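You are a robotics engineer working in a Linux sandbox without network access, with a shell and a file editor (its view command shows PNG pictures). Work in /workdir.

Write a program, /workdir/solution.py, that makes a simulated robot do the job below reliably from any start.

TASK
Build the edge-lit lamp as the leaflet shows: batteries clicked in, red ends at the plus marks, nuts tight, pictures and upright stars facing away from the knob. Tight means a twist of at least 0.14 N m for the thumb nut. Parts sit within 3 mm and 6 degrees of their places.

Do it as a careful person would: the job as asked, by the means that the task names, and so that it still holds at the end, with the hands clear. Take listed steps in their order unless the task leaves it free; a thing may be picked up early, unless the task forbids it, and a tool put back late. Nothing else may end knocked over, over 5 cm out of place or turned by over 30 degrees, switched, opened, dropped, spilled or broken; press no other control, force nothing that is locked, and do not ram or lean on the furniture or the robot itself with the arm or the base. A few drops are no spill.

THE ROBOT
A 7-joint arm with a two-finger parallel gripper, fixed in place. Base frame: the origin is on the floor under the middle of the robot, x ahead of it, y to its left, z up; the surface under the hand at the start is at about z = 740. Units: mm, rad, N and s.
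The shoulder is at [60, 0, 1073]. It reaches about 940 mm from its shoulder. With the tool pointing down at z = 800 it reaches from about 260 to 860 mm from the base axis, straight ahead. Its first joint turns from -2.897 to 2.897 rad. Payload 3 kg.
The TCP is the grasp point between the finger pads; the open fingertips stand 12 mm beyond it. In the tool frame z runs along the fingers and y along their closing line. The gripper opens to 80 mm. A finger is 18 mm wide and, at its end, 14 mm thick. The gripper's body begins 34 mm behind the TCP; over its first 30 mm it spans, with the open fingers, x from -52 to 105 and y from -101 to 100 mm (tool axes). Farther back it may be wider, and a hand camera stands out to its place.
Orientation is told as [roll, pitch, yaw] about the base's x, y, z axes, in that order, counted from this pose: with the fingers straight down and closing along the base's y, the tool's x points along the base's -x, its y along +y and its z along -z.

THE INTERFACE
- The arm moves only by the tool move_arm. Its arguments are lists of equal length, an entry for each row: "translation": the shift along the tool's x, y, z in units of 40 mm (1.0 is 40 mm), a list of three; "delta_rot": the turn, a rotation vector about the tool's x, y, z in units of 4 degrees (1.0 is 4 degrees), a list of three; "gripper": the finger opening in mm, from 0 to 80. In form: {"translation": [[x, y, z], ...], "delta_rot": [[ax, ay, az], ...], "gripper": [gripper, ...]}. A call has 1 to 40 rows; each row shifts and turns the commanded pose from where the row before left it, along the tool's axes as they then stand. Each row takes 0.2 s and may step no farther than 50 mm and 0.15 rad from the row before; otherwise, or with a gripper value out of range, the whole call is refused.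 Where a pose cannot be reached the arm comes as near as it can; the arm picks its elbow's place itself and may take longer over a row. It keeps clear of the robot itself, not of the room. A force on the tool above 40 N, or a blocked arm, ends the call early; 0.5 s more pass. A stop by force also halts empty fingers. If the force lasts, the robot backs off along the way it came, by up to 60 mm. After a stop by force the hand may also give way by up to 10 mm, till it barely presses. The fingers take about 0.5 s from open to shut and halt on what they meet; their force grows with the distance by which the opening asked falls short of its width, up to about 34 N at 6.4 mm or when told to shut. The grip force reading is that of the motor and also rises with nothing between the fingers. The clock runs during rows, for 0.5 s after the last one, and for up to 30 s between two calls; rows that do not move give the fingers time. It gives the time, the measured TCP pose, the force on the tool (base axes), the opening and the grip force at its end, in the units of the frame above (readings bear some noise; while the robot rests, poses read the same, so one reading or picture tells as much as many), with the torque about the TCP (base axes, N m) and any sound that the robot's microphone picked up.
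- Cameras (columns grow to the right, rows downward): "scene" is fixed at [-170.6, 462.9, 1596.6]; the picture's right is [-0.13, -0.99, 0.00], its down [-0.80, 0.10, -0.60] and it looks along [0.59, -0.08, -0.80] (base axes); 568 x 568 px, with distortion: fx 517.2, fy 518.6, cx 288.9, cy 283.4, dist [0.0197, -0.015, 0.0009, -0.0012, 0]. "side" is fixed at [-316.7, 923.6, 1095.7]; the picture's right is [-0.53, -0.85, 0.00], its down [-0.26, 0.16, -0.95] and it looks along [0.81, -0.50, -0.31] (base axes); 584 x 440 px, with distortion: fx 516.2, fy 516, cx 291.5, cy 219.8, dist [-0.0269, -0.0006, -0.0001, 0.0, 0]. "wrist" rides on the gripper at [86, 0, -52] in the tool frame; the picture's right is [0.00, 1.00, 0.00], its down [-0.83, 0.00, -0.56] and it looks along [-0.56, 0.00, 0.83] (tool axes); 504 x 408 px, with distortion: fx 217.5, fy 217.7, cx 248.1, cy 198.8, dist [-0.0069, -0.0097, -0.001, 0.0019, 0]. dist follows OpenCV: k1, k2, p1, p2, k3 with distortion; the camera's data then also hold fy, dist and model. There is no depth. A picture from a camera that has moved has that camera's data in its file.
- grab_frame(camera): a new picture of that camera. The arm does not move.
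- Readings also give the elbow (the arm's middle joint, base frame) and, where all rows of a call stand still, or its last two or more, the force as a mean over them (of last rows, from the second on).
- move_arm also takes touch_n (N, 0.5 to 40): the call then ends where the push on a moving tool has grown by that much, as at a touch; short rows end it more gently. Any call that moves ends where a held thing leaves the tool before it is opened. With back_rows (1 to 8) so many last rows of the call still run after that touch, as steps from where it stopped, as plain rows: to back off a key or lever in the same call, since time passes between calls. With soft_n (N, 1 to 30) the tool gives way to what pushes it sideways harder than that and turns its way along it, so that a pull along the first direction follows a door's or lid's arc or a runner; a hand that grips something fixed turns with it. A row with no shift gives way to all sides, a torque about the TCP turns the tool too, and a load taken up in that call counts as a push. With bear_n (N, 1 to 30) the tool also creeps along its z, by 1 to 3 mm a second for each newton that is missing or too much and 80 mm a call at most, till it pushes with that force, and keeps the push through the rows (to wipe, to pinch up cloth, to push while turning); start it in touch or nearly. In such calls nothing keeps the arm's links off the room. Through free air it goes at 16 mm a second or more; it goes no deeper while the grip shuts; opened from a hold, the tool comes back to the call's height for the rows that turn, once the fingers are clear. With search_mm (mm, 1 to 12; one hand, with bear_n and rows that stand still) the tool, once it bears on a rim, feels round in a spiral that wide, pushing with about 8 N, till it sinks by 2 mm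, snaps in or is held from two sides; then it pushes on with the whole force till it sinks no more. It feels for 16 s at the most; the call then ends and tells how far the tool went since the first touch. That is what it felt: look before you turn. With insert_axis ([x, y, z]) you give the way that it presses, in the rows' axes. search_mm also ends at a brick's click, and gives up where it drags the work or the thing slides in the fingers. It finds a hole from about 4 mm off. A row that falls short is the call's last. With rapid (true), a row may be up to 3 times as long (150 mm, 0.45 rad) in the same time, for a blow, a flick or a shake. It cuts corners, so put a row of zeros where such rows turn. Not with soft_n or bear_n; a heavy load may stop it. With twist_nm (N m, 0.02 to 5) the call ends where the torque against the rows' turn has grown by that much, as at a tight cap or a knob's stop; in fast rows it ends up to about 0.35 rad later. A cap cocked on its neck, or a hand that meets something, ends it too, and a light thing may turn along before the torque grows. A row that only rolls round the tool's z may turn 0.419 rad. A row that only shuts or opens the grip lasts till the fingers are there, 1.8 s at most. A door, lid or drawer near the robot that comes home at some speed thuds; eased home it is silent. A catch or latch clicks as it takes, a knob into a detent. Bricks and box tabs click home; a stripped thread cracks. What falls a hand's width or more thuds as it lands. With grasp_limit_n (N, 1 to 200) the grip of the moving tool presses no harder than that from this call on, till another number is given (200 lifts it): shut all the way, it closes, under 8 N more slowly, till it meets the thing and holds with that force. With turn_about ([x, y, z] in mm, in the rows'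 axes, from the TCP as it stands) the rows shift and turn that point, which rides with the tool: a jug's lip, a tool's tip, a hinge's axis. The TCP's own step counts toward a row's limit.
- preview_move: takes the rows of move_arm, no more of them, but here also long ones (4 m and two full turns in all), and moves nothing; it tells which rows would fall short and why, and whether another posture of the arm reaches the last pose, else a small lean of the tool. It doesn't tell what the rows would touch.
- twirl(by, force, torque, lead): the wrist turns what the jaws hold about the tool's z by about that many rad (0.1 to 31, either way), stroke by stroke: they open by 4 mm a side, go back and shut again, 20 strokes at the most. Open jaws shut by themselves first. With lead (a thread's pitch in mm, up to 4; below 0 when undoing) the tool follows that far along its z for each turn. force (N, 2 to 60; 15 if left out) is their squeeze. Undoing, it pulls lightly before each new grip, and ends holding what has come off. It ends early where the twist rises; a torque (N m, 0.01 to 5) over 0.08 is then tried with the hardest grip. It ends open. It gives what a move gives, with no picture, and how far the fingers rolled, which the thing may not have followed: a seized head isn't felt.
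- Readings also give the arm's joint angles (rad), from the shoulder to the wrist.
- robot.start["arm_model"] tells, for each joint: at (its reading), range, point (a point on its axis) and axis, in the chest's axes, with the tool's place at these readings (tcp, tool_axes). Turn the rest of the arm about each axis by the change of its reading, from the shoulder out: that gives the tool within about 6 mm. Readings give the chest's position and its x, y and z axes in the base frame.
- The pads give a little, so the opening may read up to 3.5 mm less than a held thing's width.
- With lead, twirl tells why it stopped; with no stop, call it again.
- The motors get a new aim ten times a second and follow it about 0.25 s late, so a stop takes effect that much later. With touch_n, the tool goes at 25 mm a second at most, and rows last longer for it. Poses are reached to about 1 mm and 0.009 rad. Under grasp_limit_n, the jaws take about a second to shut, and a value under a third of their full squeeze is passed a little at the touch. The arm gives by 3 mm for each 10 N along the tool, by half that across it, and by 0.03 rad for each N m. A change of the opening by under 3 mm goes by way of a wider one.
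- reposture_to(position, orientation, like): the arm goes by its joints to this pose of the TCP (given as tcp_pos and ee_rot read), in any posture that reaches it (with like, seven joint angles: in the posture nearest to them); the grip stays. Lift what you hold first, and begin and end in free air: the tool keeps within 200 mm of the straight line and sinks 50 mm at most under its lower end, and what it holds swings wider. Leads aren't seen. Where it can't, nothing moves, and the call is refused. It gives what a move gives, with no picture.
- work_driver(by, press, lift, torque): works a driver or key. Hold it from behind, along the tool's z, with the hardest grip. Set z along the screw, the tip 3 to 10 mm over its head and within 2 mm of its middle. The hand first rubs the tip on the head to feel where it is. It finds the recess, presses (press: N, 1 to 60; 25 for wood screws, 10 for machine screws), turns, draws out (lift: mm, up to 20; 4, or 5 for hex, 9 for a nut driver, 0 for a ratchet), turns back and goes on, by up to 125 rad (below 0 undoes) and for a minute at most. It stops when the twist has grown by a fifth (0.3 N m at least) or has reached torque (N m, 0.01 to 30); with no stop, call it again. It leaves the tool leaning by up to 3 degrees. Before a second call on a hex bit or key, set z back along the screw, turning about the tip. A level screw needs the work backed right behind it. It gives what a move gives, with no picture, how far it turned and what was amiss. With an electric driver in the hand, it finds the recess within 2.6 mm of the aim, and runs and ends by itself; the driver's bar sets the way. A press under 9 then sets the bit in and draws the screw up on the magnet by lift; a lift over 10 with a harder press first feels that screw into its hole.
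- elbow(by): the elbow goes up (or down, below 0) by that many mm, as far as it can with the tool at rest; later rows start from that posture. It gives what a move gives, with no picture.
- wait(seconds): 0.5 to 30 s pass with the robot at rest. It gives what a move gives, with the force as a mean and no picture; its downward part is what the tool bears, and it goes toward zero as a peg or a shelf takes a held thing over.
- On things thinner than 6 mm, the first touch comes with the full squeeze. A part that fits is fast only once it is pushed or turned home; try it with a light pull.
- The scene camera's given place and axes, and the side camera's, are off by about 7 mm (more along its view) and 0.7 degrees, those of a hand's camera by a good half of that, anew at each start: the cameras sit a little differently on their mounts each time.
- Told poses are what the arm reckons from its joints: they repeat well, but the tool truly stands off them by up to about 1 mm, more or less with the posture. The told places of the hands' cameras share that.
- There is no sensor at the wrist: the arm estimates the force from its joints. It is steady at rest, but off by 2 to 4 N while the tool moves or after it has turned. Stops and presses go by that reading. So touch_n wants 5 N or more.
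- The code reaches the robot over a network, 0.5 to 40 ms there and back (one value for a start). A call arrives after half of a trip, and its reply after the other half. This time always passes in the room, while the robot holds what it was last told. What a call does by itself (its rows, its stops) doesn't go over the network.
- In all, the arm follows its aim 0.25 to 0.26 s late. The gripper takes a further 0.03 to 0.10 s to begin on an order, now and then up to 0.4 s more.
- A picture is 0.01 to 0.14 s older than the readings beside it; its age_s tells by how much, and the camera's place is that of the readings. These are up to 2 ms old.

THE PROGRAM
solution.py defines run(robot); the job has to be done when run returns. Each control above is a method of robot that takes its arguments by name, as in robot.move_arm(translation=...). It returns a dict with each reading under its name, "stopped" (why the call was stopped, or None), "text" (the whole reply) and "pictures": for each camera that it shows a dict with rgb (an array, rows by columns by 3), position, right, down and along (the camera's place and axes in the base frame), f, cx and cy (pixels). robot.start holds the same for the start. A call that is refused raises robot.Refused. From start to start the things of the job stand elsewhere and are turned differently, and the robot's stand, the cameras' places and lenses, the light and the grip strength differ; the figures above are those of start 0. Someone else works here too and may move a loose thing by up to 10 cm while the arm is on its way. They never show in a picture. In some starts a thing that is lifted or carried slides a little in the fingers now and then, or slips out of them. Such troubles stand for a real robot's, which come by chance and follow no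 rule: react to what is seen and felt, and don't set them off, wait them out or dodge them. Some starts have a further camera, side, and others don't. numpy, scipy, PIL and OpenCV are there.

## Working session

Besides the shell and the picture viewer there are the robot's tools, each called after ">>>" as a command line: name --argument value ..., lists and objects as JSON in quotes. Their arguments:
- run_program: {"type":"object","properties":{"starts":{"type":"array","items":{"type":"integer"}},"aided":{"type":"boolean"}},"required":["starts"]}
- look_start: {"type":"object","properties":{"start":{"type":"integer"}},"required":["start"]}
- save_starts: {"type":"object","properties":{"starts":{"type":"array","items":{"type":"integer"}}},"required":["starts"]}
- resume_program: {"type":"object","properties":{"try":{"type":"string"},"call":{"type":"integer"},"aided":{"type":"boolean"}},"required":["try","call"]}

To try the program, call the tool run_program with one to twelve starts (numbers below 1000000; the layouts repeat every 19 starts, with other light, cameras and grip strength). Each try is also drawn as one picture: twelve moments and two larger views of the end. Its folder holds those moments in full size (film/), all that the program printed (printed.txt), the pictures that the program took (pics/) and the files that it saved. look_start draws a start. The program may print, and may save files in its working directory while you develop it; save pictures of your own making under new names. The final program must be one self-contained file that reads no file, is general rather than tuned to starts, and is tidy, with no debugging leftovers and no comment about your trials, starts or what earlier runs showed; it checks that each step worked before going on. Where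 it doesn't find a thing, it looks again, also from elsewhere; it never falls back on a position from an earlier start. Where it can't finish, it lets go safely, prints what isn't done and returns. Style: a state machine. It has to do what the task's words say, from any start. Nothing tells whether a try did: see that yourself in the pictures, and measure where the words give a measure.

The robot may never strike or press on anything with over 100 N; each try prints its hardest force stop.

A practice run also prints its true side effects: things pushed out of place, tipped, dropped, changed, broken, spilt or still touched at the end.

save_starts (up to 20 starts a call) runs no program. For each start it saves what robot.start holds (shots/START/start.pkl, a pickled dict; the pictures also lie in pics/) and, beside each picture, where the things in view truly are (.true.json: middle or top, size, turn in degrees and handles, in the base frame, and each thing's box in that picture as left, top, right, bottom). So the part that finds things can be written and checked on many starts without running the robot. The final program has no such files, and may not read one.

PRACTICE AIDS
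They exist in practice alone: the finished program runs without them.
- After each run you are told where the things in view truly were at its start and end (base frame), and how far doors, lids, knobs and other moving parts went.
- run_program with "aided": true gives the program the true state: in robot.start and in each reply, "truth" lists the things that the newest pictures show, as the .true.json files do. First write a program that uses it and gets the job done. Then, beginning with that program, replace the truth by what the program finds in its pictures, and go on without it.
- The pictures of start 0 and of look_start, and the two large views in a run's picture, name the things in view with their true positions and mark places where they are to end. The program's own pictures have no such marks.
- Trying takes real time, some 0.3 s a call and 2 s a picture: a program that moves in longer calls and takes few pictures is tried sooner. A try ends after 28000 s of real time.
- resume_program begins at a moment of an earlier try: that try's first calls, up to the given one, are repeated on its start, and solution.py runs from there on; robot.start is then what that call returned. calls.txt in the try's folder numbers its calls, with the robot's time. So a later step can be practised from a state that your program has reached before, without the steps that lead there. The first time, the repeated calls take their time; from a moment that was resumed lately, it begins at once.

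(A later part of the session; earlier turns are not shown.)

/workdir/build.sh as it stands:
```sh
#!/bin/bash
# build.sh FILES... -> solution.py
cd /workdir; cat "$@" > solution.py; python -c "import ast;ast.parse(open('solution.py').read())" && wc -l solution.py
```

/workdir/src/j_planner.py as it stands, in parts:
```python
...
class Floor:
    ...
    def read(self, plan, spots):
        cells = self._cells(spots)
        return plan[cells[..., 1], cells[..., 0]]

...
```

```bash
cd /workdir; cat src/l_job.py dev/hooks.py dev/dv.py dev/p1.py dev/sum.sh dev/lg.sh
```

```text
# ---------------------------------------------------------------------------- the job

# Rounds of pictures: the distance from the shoulder, and bearings from where the fixed camera looks.
SURVEY_ROUNDS = ((600, (-0.33, 0.1, 0.53)), (470, (-0.35, 0.0, 0.35, 0.7)), (730, (-0.25, 0.0, 0.3, 0.7)))
MOST_SETBACKS = 7
PANE_REACH = 770.0


class State(Enum):
    SURVEY = auto()
    CHOOSE = auto()
    PLACE_BASE = auto()
    PULL_RACK = auto()
    PULL_DECK = auto()
    PICK = auto()
    PARK = auto()
    FIT = auto()
    TIGHTEN = auto()
    VERIFY = auto()
    RECOVER = auto()
    RETURN_RACK = auto()
    FINISH = auto()
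    GIVE_UP = auto()


class Job:
    """The state machine. Each state is a method that does its work and names the next state."""

    def __init__(self, robot):
        self.hand, self.refused = Handler(robot), robot.Refused
        self.bench, self.floor = self.hand.bench, None
        self.plan, self.seat, self.rack_home = None, None, None
        self.setbacks = 0

    @property
    def step(self):
        """The first of the leaflet's steps that isn't done, or None."""
        return next((step for step in range(len(STEPS)) if step not in self.bench.fitted), None)

    def run(self, state=State.SURVEY):
        while state:
            try:
                note('STATE', state.name); state is State.CHOOSE and dump(self)
                state = getattr(self, state.name.lower())()
            except (Setback, self.refused) as trouble:
                print(f"{state.name}: {trouble}"); note('SETBACK', trouble)
                self.setbacks += 1
                if state is State.GIVE_UP:
                    return
                state = State.RECOVER if self.setbacks <= MOST_SETBACKS else State.GIVE_UP

    def survey(self):
        hand, bench, views = self.hand, self.bench, []
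        scene = View(hand.arm.picture("scene"))
        middle = hand.chain.bearing(scene.ground(scene.centre, bench.table)[0])
        for distance, bearings in SURVEY_ROUNDS:
            first = not views
            views += hand.sweep(middle + np.array(bearings), distance)
            if self.floor is None and not self._find_stations(views):
                continue
            bench.find_parts(views, only_missing=not first)
            self.floor = Floor(bench, views)
            note('found', [(p.name, p.pose[:3, 3].round().tolist()) for p in bench.loose], bench.table, six(MOUNT, hand.mount))
            if not any(bench.missing(name) for name in bench.kinds):
                break
        if self.floor is None or self.step is not None and not bench.named(STEPS[self.step][0]):
            raise Setback("not everything was found")
        return State.CHOOSE

    def _find_stations(self, views):
        """Finds the base, the rack and the mat, and calibrates the camera on the base."""
        hand, bench = self.hand, self.bench
        bases = bench.search(bench.base, BASE_LOOK, bench.table + PLATE_HEIGHT, views)
        racks = bench.search(bench.filled_rack(), rack_look(), bench.table + RACK_FLOOR, views)
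        if not (bases and racks):
            return False
        bench.base.pose = bases[0]
        bench.move_rack(racks[0])
        hand.calibrate()
        for view in views:
            view.pose = view.tool @ hand.mount
        racks = bench.search(bench.filled_rack(), rack_look(), bench.table + RACK_FLOOR, views) or racks
        bench.move_rack(racks[0])
        self.rack_home = racks[0]
        bench.mat.pose = next(iter(bench.search(bench.mat, MAT_LOOK, bench.table, views, least=0.66)), None)
        return True

    def choose(self):
        bench = self.bench
        if self.step is None:
            return State.RETURN_RACK
        name, seat = STEPS[self.step]
        parts = bench.named(name)
        if not parts:
            return State.SURVEY
        if not bench.fitted and not self.floor.base_is_placed():
            return State.PLACE_BASE
        self.plan = best_plan(bench, parts, [bench.base.pose @ seat @ flip for flip in parts[0].flips])
        if self.plan:
            self.seat = inv(bench.base.pose) @ self.plan.goal
            return State.PICK
        if name in RACK_SLOTS:
            return State.PULL_RACK
        return State.PULL_DECK if name == "deck" else self._fetch(parts)

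    def _fetch(self, parts, shunned=()):
        """Plans to put one of the parts where it is out of the way and easy to take."""
        plans = [best_plan(self.bench, [part], self.floor.parking(part, shunned), direct=False) for part in parts]
        self.plan, self.seat = min(filter(None, plans), key=lambda plan: plan.cost, default=None), None
        if self.plan is None:
            raise Setback(f"the {parts[0].name} can't be reached")
        return State.PICK

    def place_base(self):
        way, blocking = self.floor.base_way()
        note(' base way', six(way[0], way[-1]), [p.name for p in blocking])
        if blocking:
            return self._fetch(blocking, way)
        plan = best_plan(self.bench, [self.bench.base], way[-1:])
        if plan is None:
            raise Setback("no post of the base can be reached")
        self.hand.slide_base(plan, way)
        self.hand.look_at_lamp()
        if not self.floor.base_is_placed():
            raise Setback("the base did not follow the hand")
        return State.CHOOSE

    def pull_rack(self):
        bench = self.bench
        plane = RACK_SLOTS["blue pane"] - apply(inv(bench.rack.pose), self.hand.chain.shoulder)[1]
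        distance = max(25.0, plane - PANE_REACH)
        if distance + norm((bench.rack.pose - self.rack_home)[:2, 3]) > 150 or not bench.named("green pane"):
            raise Setback(f"the {STEPS[self.step][0]} can't be reached")
        bench.move_rack(self.hand.push(bench.rack, BEHIND_GREEN_PANE, -distance))
        self.hand.look_at_rack()
        return State.CHOOSE

    def pull_deck(self):
        deck = self.bench.named("deck")[0]
        if norm((deck.pose - self.bench.battens.pose)[:2, 3]) > 40:
            raise Setback("the deck can't be reached")
        deck.pose = self.hand.push(deck, BEYOND_DECK_SLOT, -35)
        self.bench.find_parts([self.hand.view_of(deck.pose[:3, 3], distance=320.0)])
        note(' deck at', six(self.bench.battens.pose, self.bench.named("deck")[0].pose))
        return State.CHOOSE

    def pick(self):
        g = self.plan.grip; note('STEP', self.step, self.plan.part.name, 'PARK' * (self.seat is None), 'cost', round(self.plan.cost, 1), 'grip', g.hold[:3, 3].round(), g.hold[:3, 2], round(g.hold[0, 0], 1), 'skew', round(offset(g.hold, g.pick)[5], 1))
        self.hand.take(self.plan)
        return State.PARK if self.seat is None else State.FIT

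    def park(self):
        self.hand.put_down(self.plan.goal)
        return State.CHOOSE

    def fit(self):
        self.hand.align(self.seat)
        if not self.hand.lower(self.seat):
            raise Setback(f"the {self.plan.part.name} did not go in")
        return State.TIGHTEN if self.plan.part.name == "nut" else State.VERIFY

    def tighten(self):
        if not self.hand.tighten():
            raise Setback("the nut did not get tight")
        return State.VERIFY

    def verify(self):
        bench, step = self.bench, self.step
        self.hand.let_go()
        part = bench.fitted[step] = self.plan.part.at(bench.base.pose @ self.seat)
        if not self.hand.shows_seated(part, self.hand.look_at_lamp()):
            del bench.fitted[step]
            raise Setback(f"the {part.name} does not sit in its place")
        self.setbacks = 0
        return State.CHOOSE

    def recover(self):
        hand, bench = self.hand, self.bench
        if hand.held:
            hand.go(raised(hand.arm.aim, hand.held.depth + 10), speed=40)
            if self.seat is None:
                return State.PARK
            return State.FIT
        hand.let_go()
        if self.floor is None or self.plan is None:
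            return State.SURVEY
        bench.find_parts([hand.view_of(self.plan.part.pose[:3, 3], distance=300.0)])
        return State.CHOOSE

    def return_rack(self):
        bench = self.bench
        distance = -apply(inv(self.rack_home), bench.rack.pose[:3, 3])[1]
        if distance > 20:
            bench.move_rack(self.hand.push(bench.rack, BEFORE_RACK_STEP, distance))
            self.hand.look_at_rack()
        return State.FINISH

    def finish(self):
        self.hand.look_at_lamp()
        print("The lamp is built.")

    def give_up(self):
        print("Not done:", ", ".join(name for step, (name, _) in enumerate(STEPS) if step not in self.bench.fitted))
        if self.hand.held:
            self.hand.put_down(self.floor.parking(self.hand.held)[0])
        self.hand.go(raised(self.hand.arm.aim, 60), speed=60)


def run(robot):
    Job(robot).run()


# ---- development hooks (not part of the final program)
import pickle, time, sys
np.set_printoptions(precision=2, suppress=True, linewidth=200)
class Logged:
    """counts calls, logs them"""
    def __init__(s, robot): s.r = robot; s.n = 0; s.start = robot.start; s.Refused = robot.Refused; s.log = open('log.txt', 'w'); s.t = 0; s.truth = None
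    def __getattr__(s, k):
        f = getattr(s.r, k)
        def g(**kw):
            o = f(**kw); s.n += 1; s.t = o.get('t', s.t)
            if o.get('truth'): s.truth = o['truth']
            if k != 'grab_frame':
                extra = [l for l in o['text'].split('\n') if not l.startswith(('t:', 'tcp', 'ee_', 'contact', 'wrist_t', 'finger_g', 'grasp_f', 'joint a', 'elbow', 'chest', 'joints allow', 'mean force'))]
                opts = {a: b for a, b in kw.items() if a not in ('translation', 'delta_rot', 'gripper', 'position', 'orientation', 'like')}
                s.log.write(f"  {s.n} t{s.t} {k[:4]} {len(kw.get('gripper', []))} {opts} {o['tcp_pos']} {o['ee_rot']} F{o['contact_force']} T{o['wrist_torque']} g{o['finger_gap']}/{o['grasp_force']} {' | '.join(extra)[:260]}\n"); s.log.flush()
            return o
        return g
LOG = None
def note(*a):
    LOG.log.write(' '.join(str(x) for x in a) + '\n'); LOG.log.flush()
_pic = Worker.picture
def _picture(self):
    p = dict(self.arm.picture('wrist')); p['tcp'] = self.arm.pose[:3, 3].copy(); p['gap'] = self.arm.gap; p['mount'] = self.mount
    p['bodies'] = [(b.name, b.pose) for b in self.bench.bodies()]; p['held'] = self.held and (self.held.name, self.held.pose); p['table'] = self.bench.table
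    p['truth'] = LOG.truth
    pickle.dump(p, open(f'v{LOG.n:04d}.pkl', 'wb')); note(f'  {LOG.n} picture')
    return View(p, p['tcp'], p['gap'], self.mount)
Worker.picture = _picture
def six(a, b): return (offset(a, b) * [1, 1, 1, 1e3, 1e3, 1e3]).round(1)
def dump(job):
    w = job.hand; B = w.bench; F = job.floor
    pickle.dump(dict(mount=w.mount, table=B.table, aim=w.arm.aim, opening=w.arm.opening, fixed=[b.pose for b in (B.base, B.rack, B.mat, B.battens)], loose=[(p.name, p.pose) for p in B.loose],
        fitted={i: (p.name, p.pose) for i, p in B.fitted.items()}, floor=(F.corner, F.strange), home=job.rack_home), open(f's{LOG.n:04d}.pkl', 'wb')); note('  state', LOG.n)
def restore_bench(B, s):
    B.table = s['table']; B.base.pose, B.rack.pose, B.mat.pose, B.battens.pose = s['fixed']; B.loose = [B.kinds[n].at(p) for n, p in s['loose']]; B.fitted = {i: B.kinds[n].at(p) for i, (n, p) in s['fitted'].items()}
    F = Floor.__new__(Floor); F.bench = B; F.corner, F.strange = s['floor']; st = np.arange(0, 1400, CELL); F.spots = F.corner + st + 1j * st[:, None]; return F
def restore(job, f):
    s = pickle.load(open(f, 'rb')); w = job.hand; w.mount, w.arm.aim, w.arm.opening, job.rack_home = s['mount'], s['aim'], s['opening'], s['home']; job.floor = restore_bench(job.bench, s)
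def run(robot):
    global LOG
    LOG = Logged(robot); job = Job(LOG)
    import glob
    if robot.start['t'] > 0:
        for f in sorted(glob.glob('/workdir/runs/*/s0*.pkl'), reverse=True):
            if norm(pickle.load(open(f, 'rb'))['aim'][:3, 3] - robot.start['tcp_pos']) < 2.2 and f' t{robot.start["t"]} ' in open(f[:-9] + 'log.txt').read():
                LOG.n = int(f[-8:-4]); restore(job, f); note('restored', f); return job.run(State.CHOOSE)
        raise SystemExit('no state')
    job.run()
import sys,glob,time,os; sys.path[:0]=['/workdir','/workdir/dev']
for f in sorted(glob.glob('/workdir/src/[a-z]_*.py')): exec(compile(open(f).read(),f,'exec'))
from geo import load,save,tile,gam
from tr import truth
np.set_printoptions(precision=2,suppress=True,linewidth=200)
KINDS=make_kinds(); CH=Chain(load('/workdir/shots/0/start.pkl'))
def pics(d): return sorted(glob.glob(f'/workdir/runs/{d}/v*.pkl'))
def V(f,mount=None):
    if isinstance(f,tuple): f=f'/workdir/runs/{f[0]}/v{f[1]:04d}.pkl'
    c=load(f); v=View(c,c['tcp'],c['gap'],c['mount'] if mount is None else mount); v.c=c; b=Bench(CH)
    known={'base':b.base,'rack':b.rack,'mat':b.mat,'battens':b.battens,**KINDS}
    v.bodies=[known[n].at(p) for n,p in c['bodies']]
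    v.held=c['held'] and KINDS[c['held'][0]].at(v.tool@c['held'][1]); return v
def img(v,s=1.5,bodies=(),g=.75,crop=None,lab=''):
    im=cv2.resize(gam(np.clip(v.rgb*190,0,255),g),None,fx=s,fy=s,interpolation=cv2.INTER_CUBIC)
    for b in bodies:
        e=Edges(v,b,[o for o in [*v.bodies,v.held] if o and o.name!=b.name],2)
        if not len(e.points): continue
        T=inv(v.pose)@b.pose
        for p,m in zip(v.pixels(apply(T,e.points)),e.misfit(T)): cv2.circle(im,tuple(int(x) for x in((p+.5)*s*16-8)),10,(0,255,0) if abs(m)<.6 else (255,0,0),-1,cv2.LINE_AA,4)
    if crop: im=im[int(crop[1]*s):int(crop[3]*s),int(crop[0]*s):int(crop[2]*s)]
    im=np.ascontiguousarray(im); cv2.putText(im,lab,(3,14),0,.5,(255,255,0),1); return im
def out(ims,n=3,f='a'): save(f'/workdir/pics/{f}.png',tile(ims,n))
def six(a,b): return offset(a,b)*[1,1,1,1e3,1e3,1e3]
def note(*a): pass
exec((lambda s:s[s.index('def restore_bench'):s.index('def restore(')])(open('/workdir/dev/hooks.py').read()))
# offline planning through a whole job, from saved surveys
exec(open('/workdir/dev/dv.py').read())
def bench_of(i):
    d=glob.glob(f'/workdir/runs/007_start{i}')
    cs=[load(f) for f in pics(f'007_start{i}')[:3]] if d and i!=4 else [load(f'/workdir/runs/006_start{i}/s{k}.pkl') for k in range(3)]
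    vs=[View(c,c['tcp'],c['gap']) for c in cs]; B=Bench(CH); T=truth(i)
    g=lambda n,z:[flat(*t['centre'][:2],z or t['centre'][2],math.radians(t['yaw'])) for t in T if t['name']==n]
    B.base.pose=g('lamp base',751)[0]; B.move_rack(g('star panel',746)[0])
    m=B.search(B.mat,MAT_LOOK,740,vs,least=.66); B.mat.pose=m[0] if m else None
    K=B.kinds; B.loose+=[K['deck'].at(g('slotted deck',760)[0])]+[K['battery'].at(p) for p in g('battery',0)]+[K[t+' bar'].at(g(t+' light bar',740)[0]) for t in ROWS]; B.battens.pose=B.named('deck')[0].pose
    B.loose+=[K['nut'].at(p) for p in B.search(K['nut'],NUT_LOOK,740,vs,4)]
    return B,Floor(B,vs)
def draw(B,F,way=()):
    im=np.repeat((255-F.strange*120)[...,None],3,2).astype(np.uint8); im=cv2.resize(im,None,fx=2.5,fy=2.5,interpolation=0)
    px=lambda p:np.rint(np.c_[((in_plan(p)-F.corner)/2).real,((in_plan(p)-F.corner)/2).imag]).astype(np.int32)
    for b,c in [(b,(0,0,200)) for b in B.bodies()]+[(B.base.at(w),(255,0,0)) for w in way[-1:]]: cv2.polylines(im,[cv2.convexHull(px(apply(b.pose,b.corners)))],True,c,1)
    cv2.circle(im,tuple(px([CH.shoulder])[0].tolist()),394,(0,160,0),1); return im[::-1][150:570,90:560]
def simulate(i):
    B,F=bench_of(i); o=[f'{i}: nuts{len(B.named("nut"))}']; t=time.time(); im=draw(B,F)
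    def fetch(parts,sh=()):
        pl=[best_plan(B,[p],F.parking(p,sh),False) for p in parts]; p=min(filter(None,pl),key=lambda p:p.cost,default=None)
        if not p: o.append('CANTFETCH-'+parts[0].name); return False
        p.part.pose=p.goal; o.append(f'park-{p.part.name}({p.cost:.1f})'); return True
    try:
        for k in range(8):
            if F.base_is_placed(): break
            way,bl=F.base_way()
            if k==0: im=draw(B,F,way)
            if bl:
                if not fetch(bl,way): break
            else:
                p=best_plan(B,[B.base],way[-1:]); o.append(f'base{six(way[0],way[-1])[[0,1,5]].round()}'+(f'({p.cost:.1f})' if p else 'NOGRIP')); B.move_lamp(way[-1])
    except Setback as e: o.append(str(e).upper())
    for s,(n,seat) in enumerate(STEPS):
        for k in range(4):
            parts=B.named(n)
            if not parts: p=None; break
            p=best_plan(B,parts,[B.base.pose@seat@f for f in parts[0].flips])
            if p: break
            try:
                if n in RACK_SLOTS:
                    d=max(25,132-apply(inv(B.rack.pose),CH.shoulder)[1]-PANE_REACH); best_push(B,B.rack,BEHIND_GREEN_PANE); B.move_rack(B.rack.pose@shift(y=-d)); o.append(f'rack{d:.0f}')
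                elif n=='deck': best_push(B,parts[0],BEYOND_DECK_SLOT); parts[0].pose=parts[0].pose@shift(y=-35); o.append('pulldeck')
                elif not fetch(parts): break
            except Setback as e: o.append(str(e).upper()); break
        if not p: o.append('NOPLAN-'+n)
        elif p.cost>2.5: o.append(f'{n}({p.cost:.1f})')
        if parts:
            q=p.part if p else parts[0]; B.loose.remove(q); B.fitted[s]=q.at(B.base.pose@seat)
    print(' '.join(o),f'{time.time()-t:.0f}s',flush=True); im=np.ascontiguousarray(im); cv2.putText(im,str(i),(5,20),0,.7,(255,0,0),2); return im
if __name__=='__main__':
    from multiprocessing import Pool
    L=[int(a) for a in sys.argv[1:]] or range(19)
    out([cv2.resize(i,None,fx=.66,fy=.66,interpolation=cv2.INTER_AREA) for i in Pool(2).map(simulate,L,1)],5)
#!/bin/bash
/workdir/dev/lg.sh "$@" | grep -v '^found' | grep -v GRIP | grep -v '^ state' | grep -v '^\(t:\|tcp\|ee_\|joint\|elbow\|chest\|contact\|wrist_\|finger\|grasp\|strokes\)' | sed 's/ {touch_n:8.0}//; s/\] \[[-0-9.,]*\] F/] F/' | tr '\n' ';' | sed 's/STEP/\nSTEP/g; s/\[ */[/g; s/ *\]/]/g; s/; /;/g'
#!/bin/bash
# lg.sh RUN FROM TO WIDTH : compact log (plain unstopped moves are left out unless ALL=1)
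awk -v a=${2:-0} -v b=${3:-99999} '{ if ($1 ~ /^[0-9]+$/) n=$1; if (n>=a && n<=b) print }' /workdir/runs/$1/log.txt | grep -v ' picture$' | ( [ -n "$ALL" ] && cat || grep -Ev '^ +[0-9]+ t[0-9.]+ (move [0-9]+|repo 0) \{\} .*g[0-9./]+ $' ) | sed "s/, /,/g; s/{}//; s/  */ /g; s/the force on the tool changed by as much as was asked.*as far as the tool got/TOUCH/; s/the force on the tool changed by as much.*/TOUCH/; s/'insert_axis': \[[^]]*\],\?//; s/'//g; s/{grasp_limit_n: 200.0}/GRIP/; s/ T\[[^]]*\]//; s/: /:/g" | sed "s,\] \([01]\.[0-9]*\) \[.*,] \1," | cut -c1-${4:-260}
```

```bash
cd /workdir; python - <<'E'
s=open('dev/hooks.py').read()
s=s.replace("            if o.get('truth')","            if s.t > 2300: raise SystemExit('dev time cap')\n            if k == 'twirl' or 'heard' in o['text']: s.log.write('   RAW ' + repr({a: b for a, b in o.items() if a not in ('text', 'pictures', 'tcp_pos', 'ee_rot', 'joint angles', 'elbow', 'chest position', 'chest axes', 'truth')})[:700] + '\\n')\n            if o.get('truth')")
open('dev/hooks.py','w').write(s)
E
sed -i "s/grep -v '^found'/grep -v '^found' | grep -v RAW/" dev/sum.sh
grep -rh "heard" runs/011_start9/log.txt | head -3 | cut -c1-400; grep -rh "twir" runs/011_start9/log.txt | head -3 | cut -c1-600; ./build.sh src/[a-z]_*.py dev/hooks.py; ls runs/011_start9 | head; cat runs/011_start9/calls.txt | head -5
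```

```text
  217 t455.8 twir 0 {'by': 31, 'force': 15, 'torque': 0.22, 'lead': 1.0} [521.1, 611.0, 812.3] [0.008, 0.012, -0.902] F[0.4, -0.3, -1.2] T[0.04, 0.04, -0.02] g33.0/0.0 fingers rolled: 19.024 | strokes: 7
 twirled [  1.4  -1.2  -7.9  -9.2  11.4 188.4]
  237 t548.6 twir 0 {'by': 31, 'force': 15, 'torque': 0.22, 'lead': 1.0} [677.4, 476.4, 810.8] [0.013, 0.002, -1.252] F[0.1, -2.2, 1.3] T[0.09, 0.07, 0.22] g32.3/0.1 fingers rolled: 19.897 | strokes: 7
1761 solution.py
calls.txt
film
film.png
log.txt
pics
printed.txt
s0037.pkl
s0046.pkl
s0057.pkl
s0066.pkl
1 0.2 s grab_frame
2 2.3 s reposture_to
3 3.4 s move_arm
4 3.5 s grab_frame
5 5.0 s reposture_to
```

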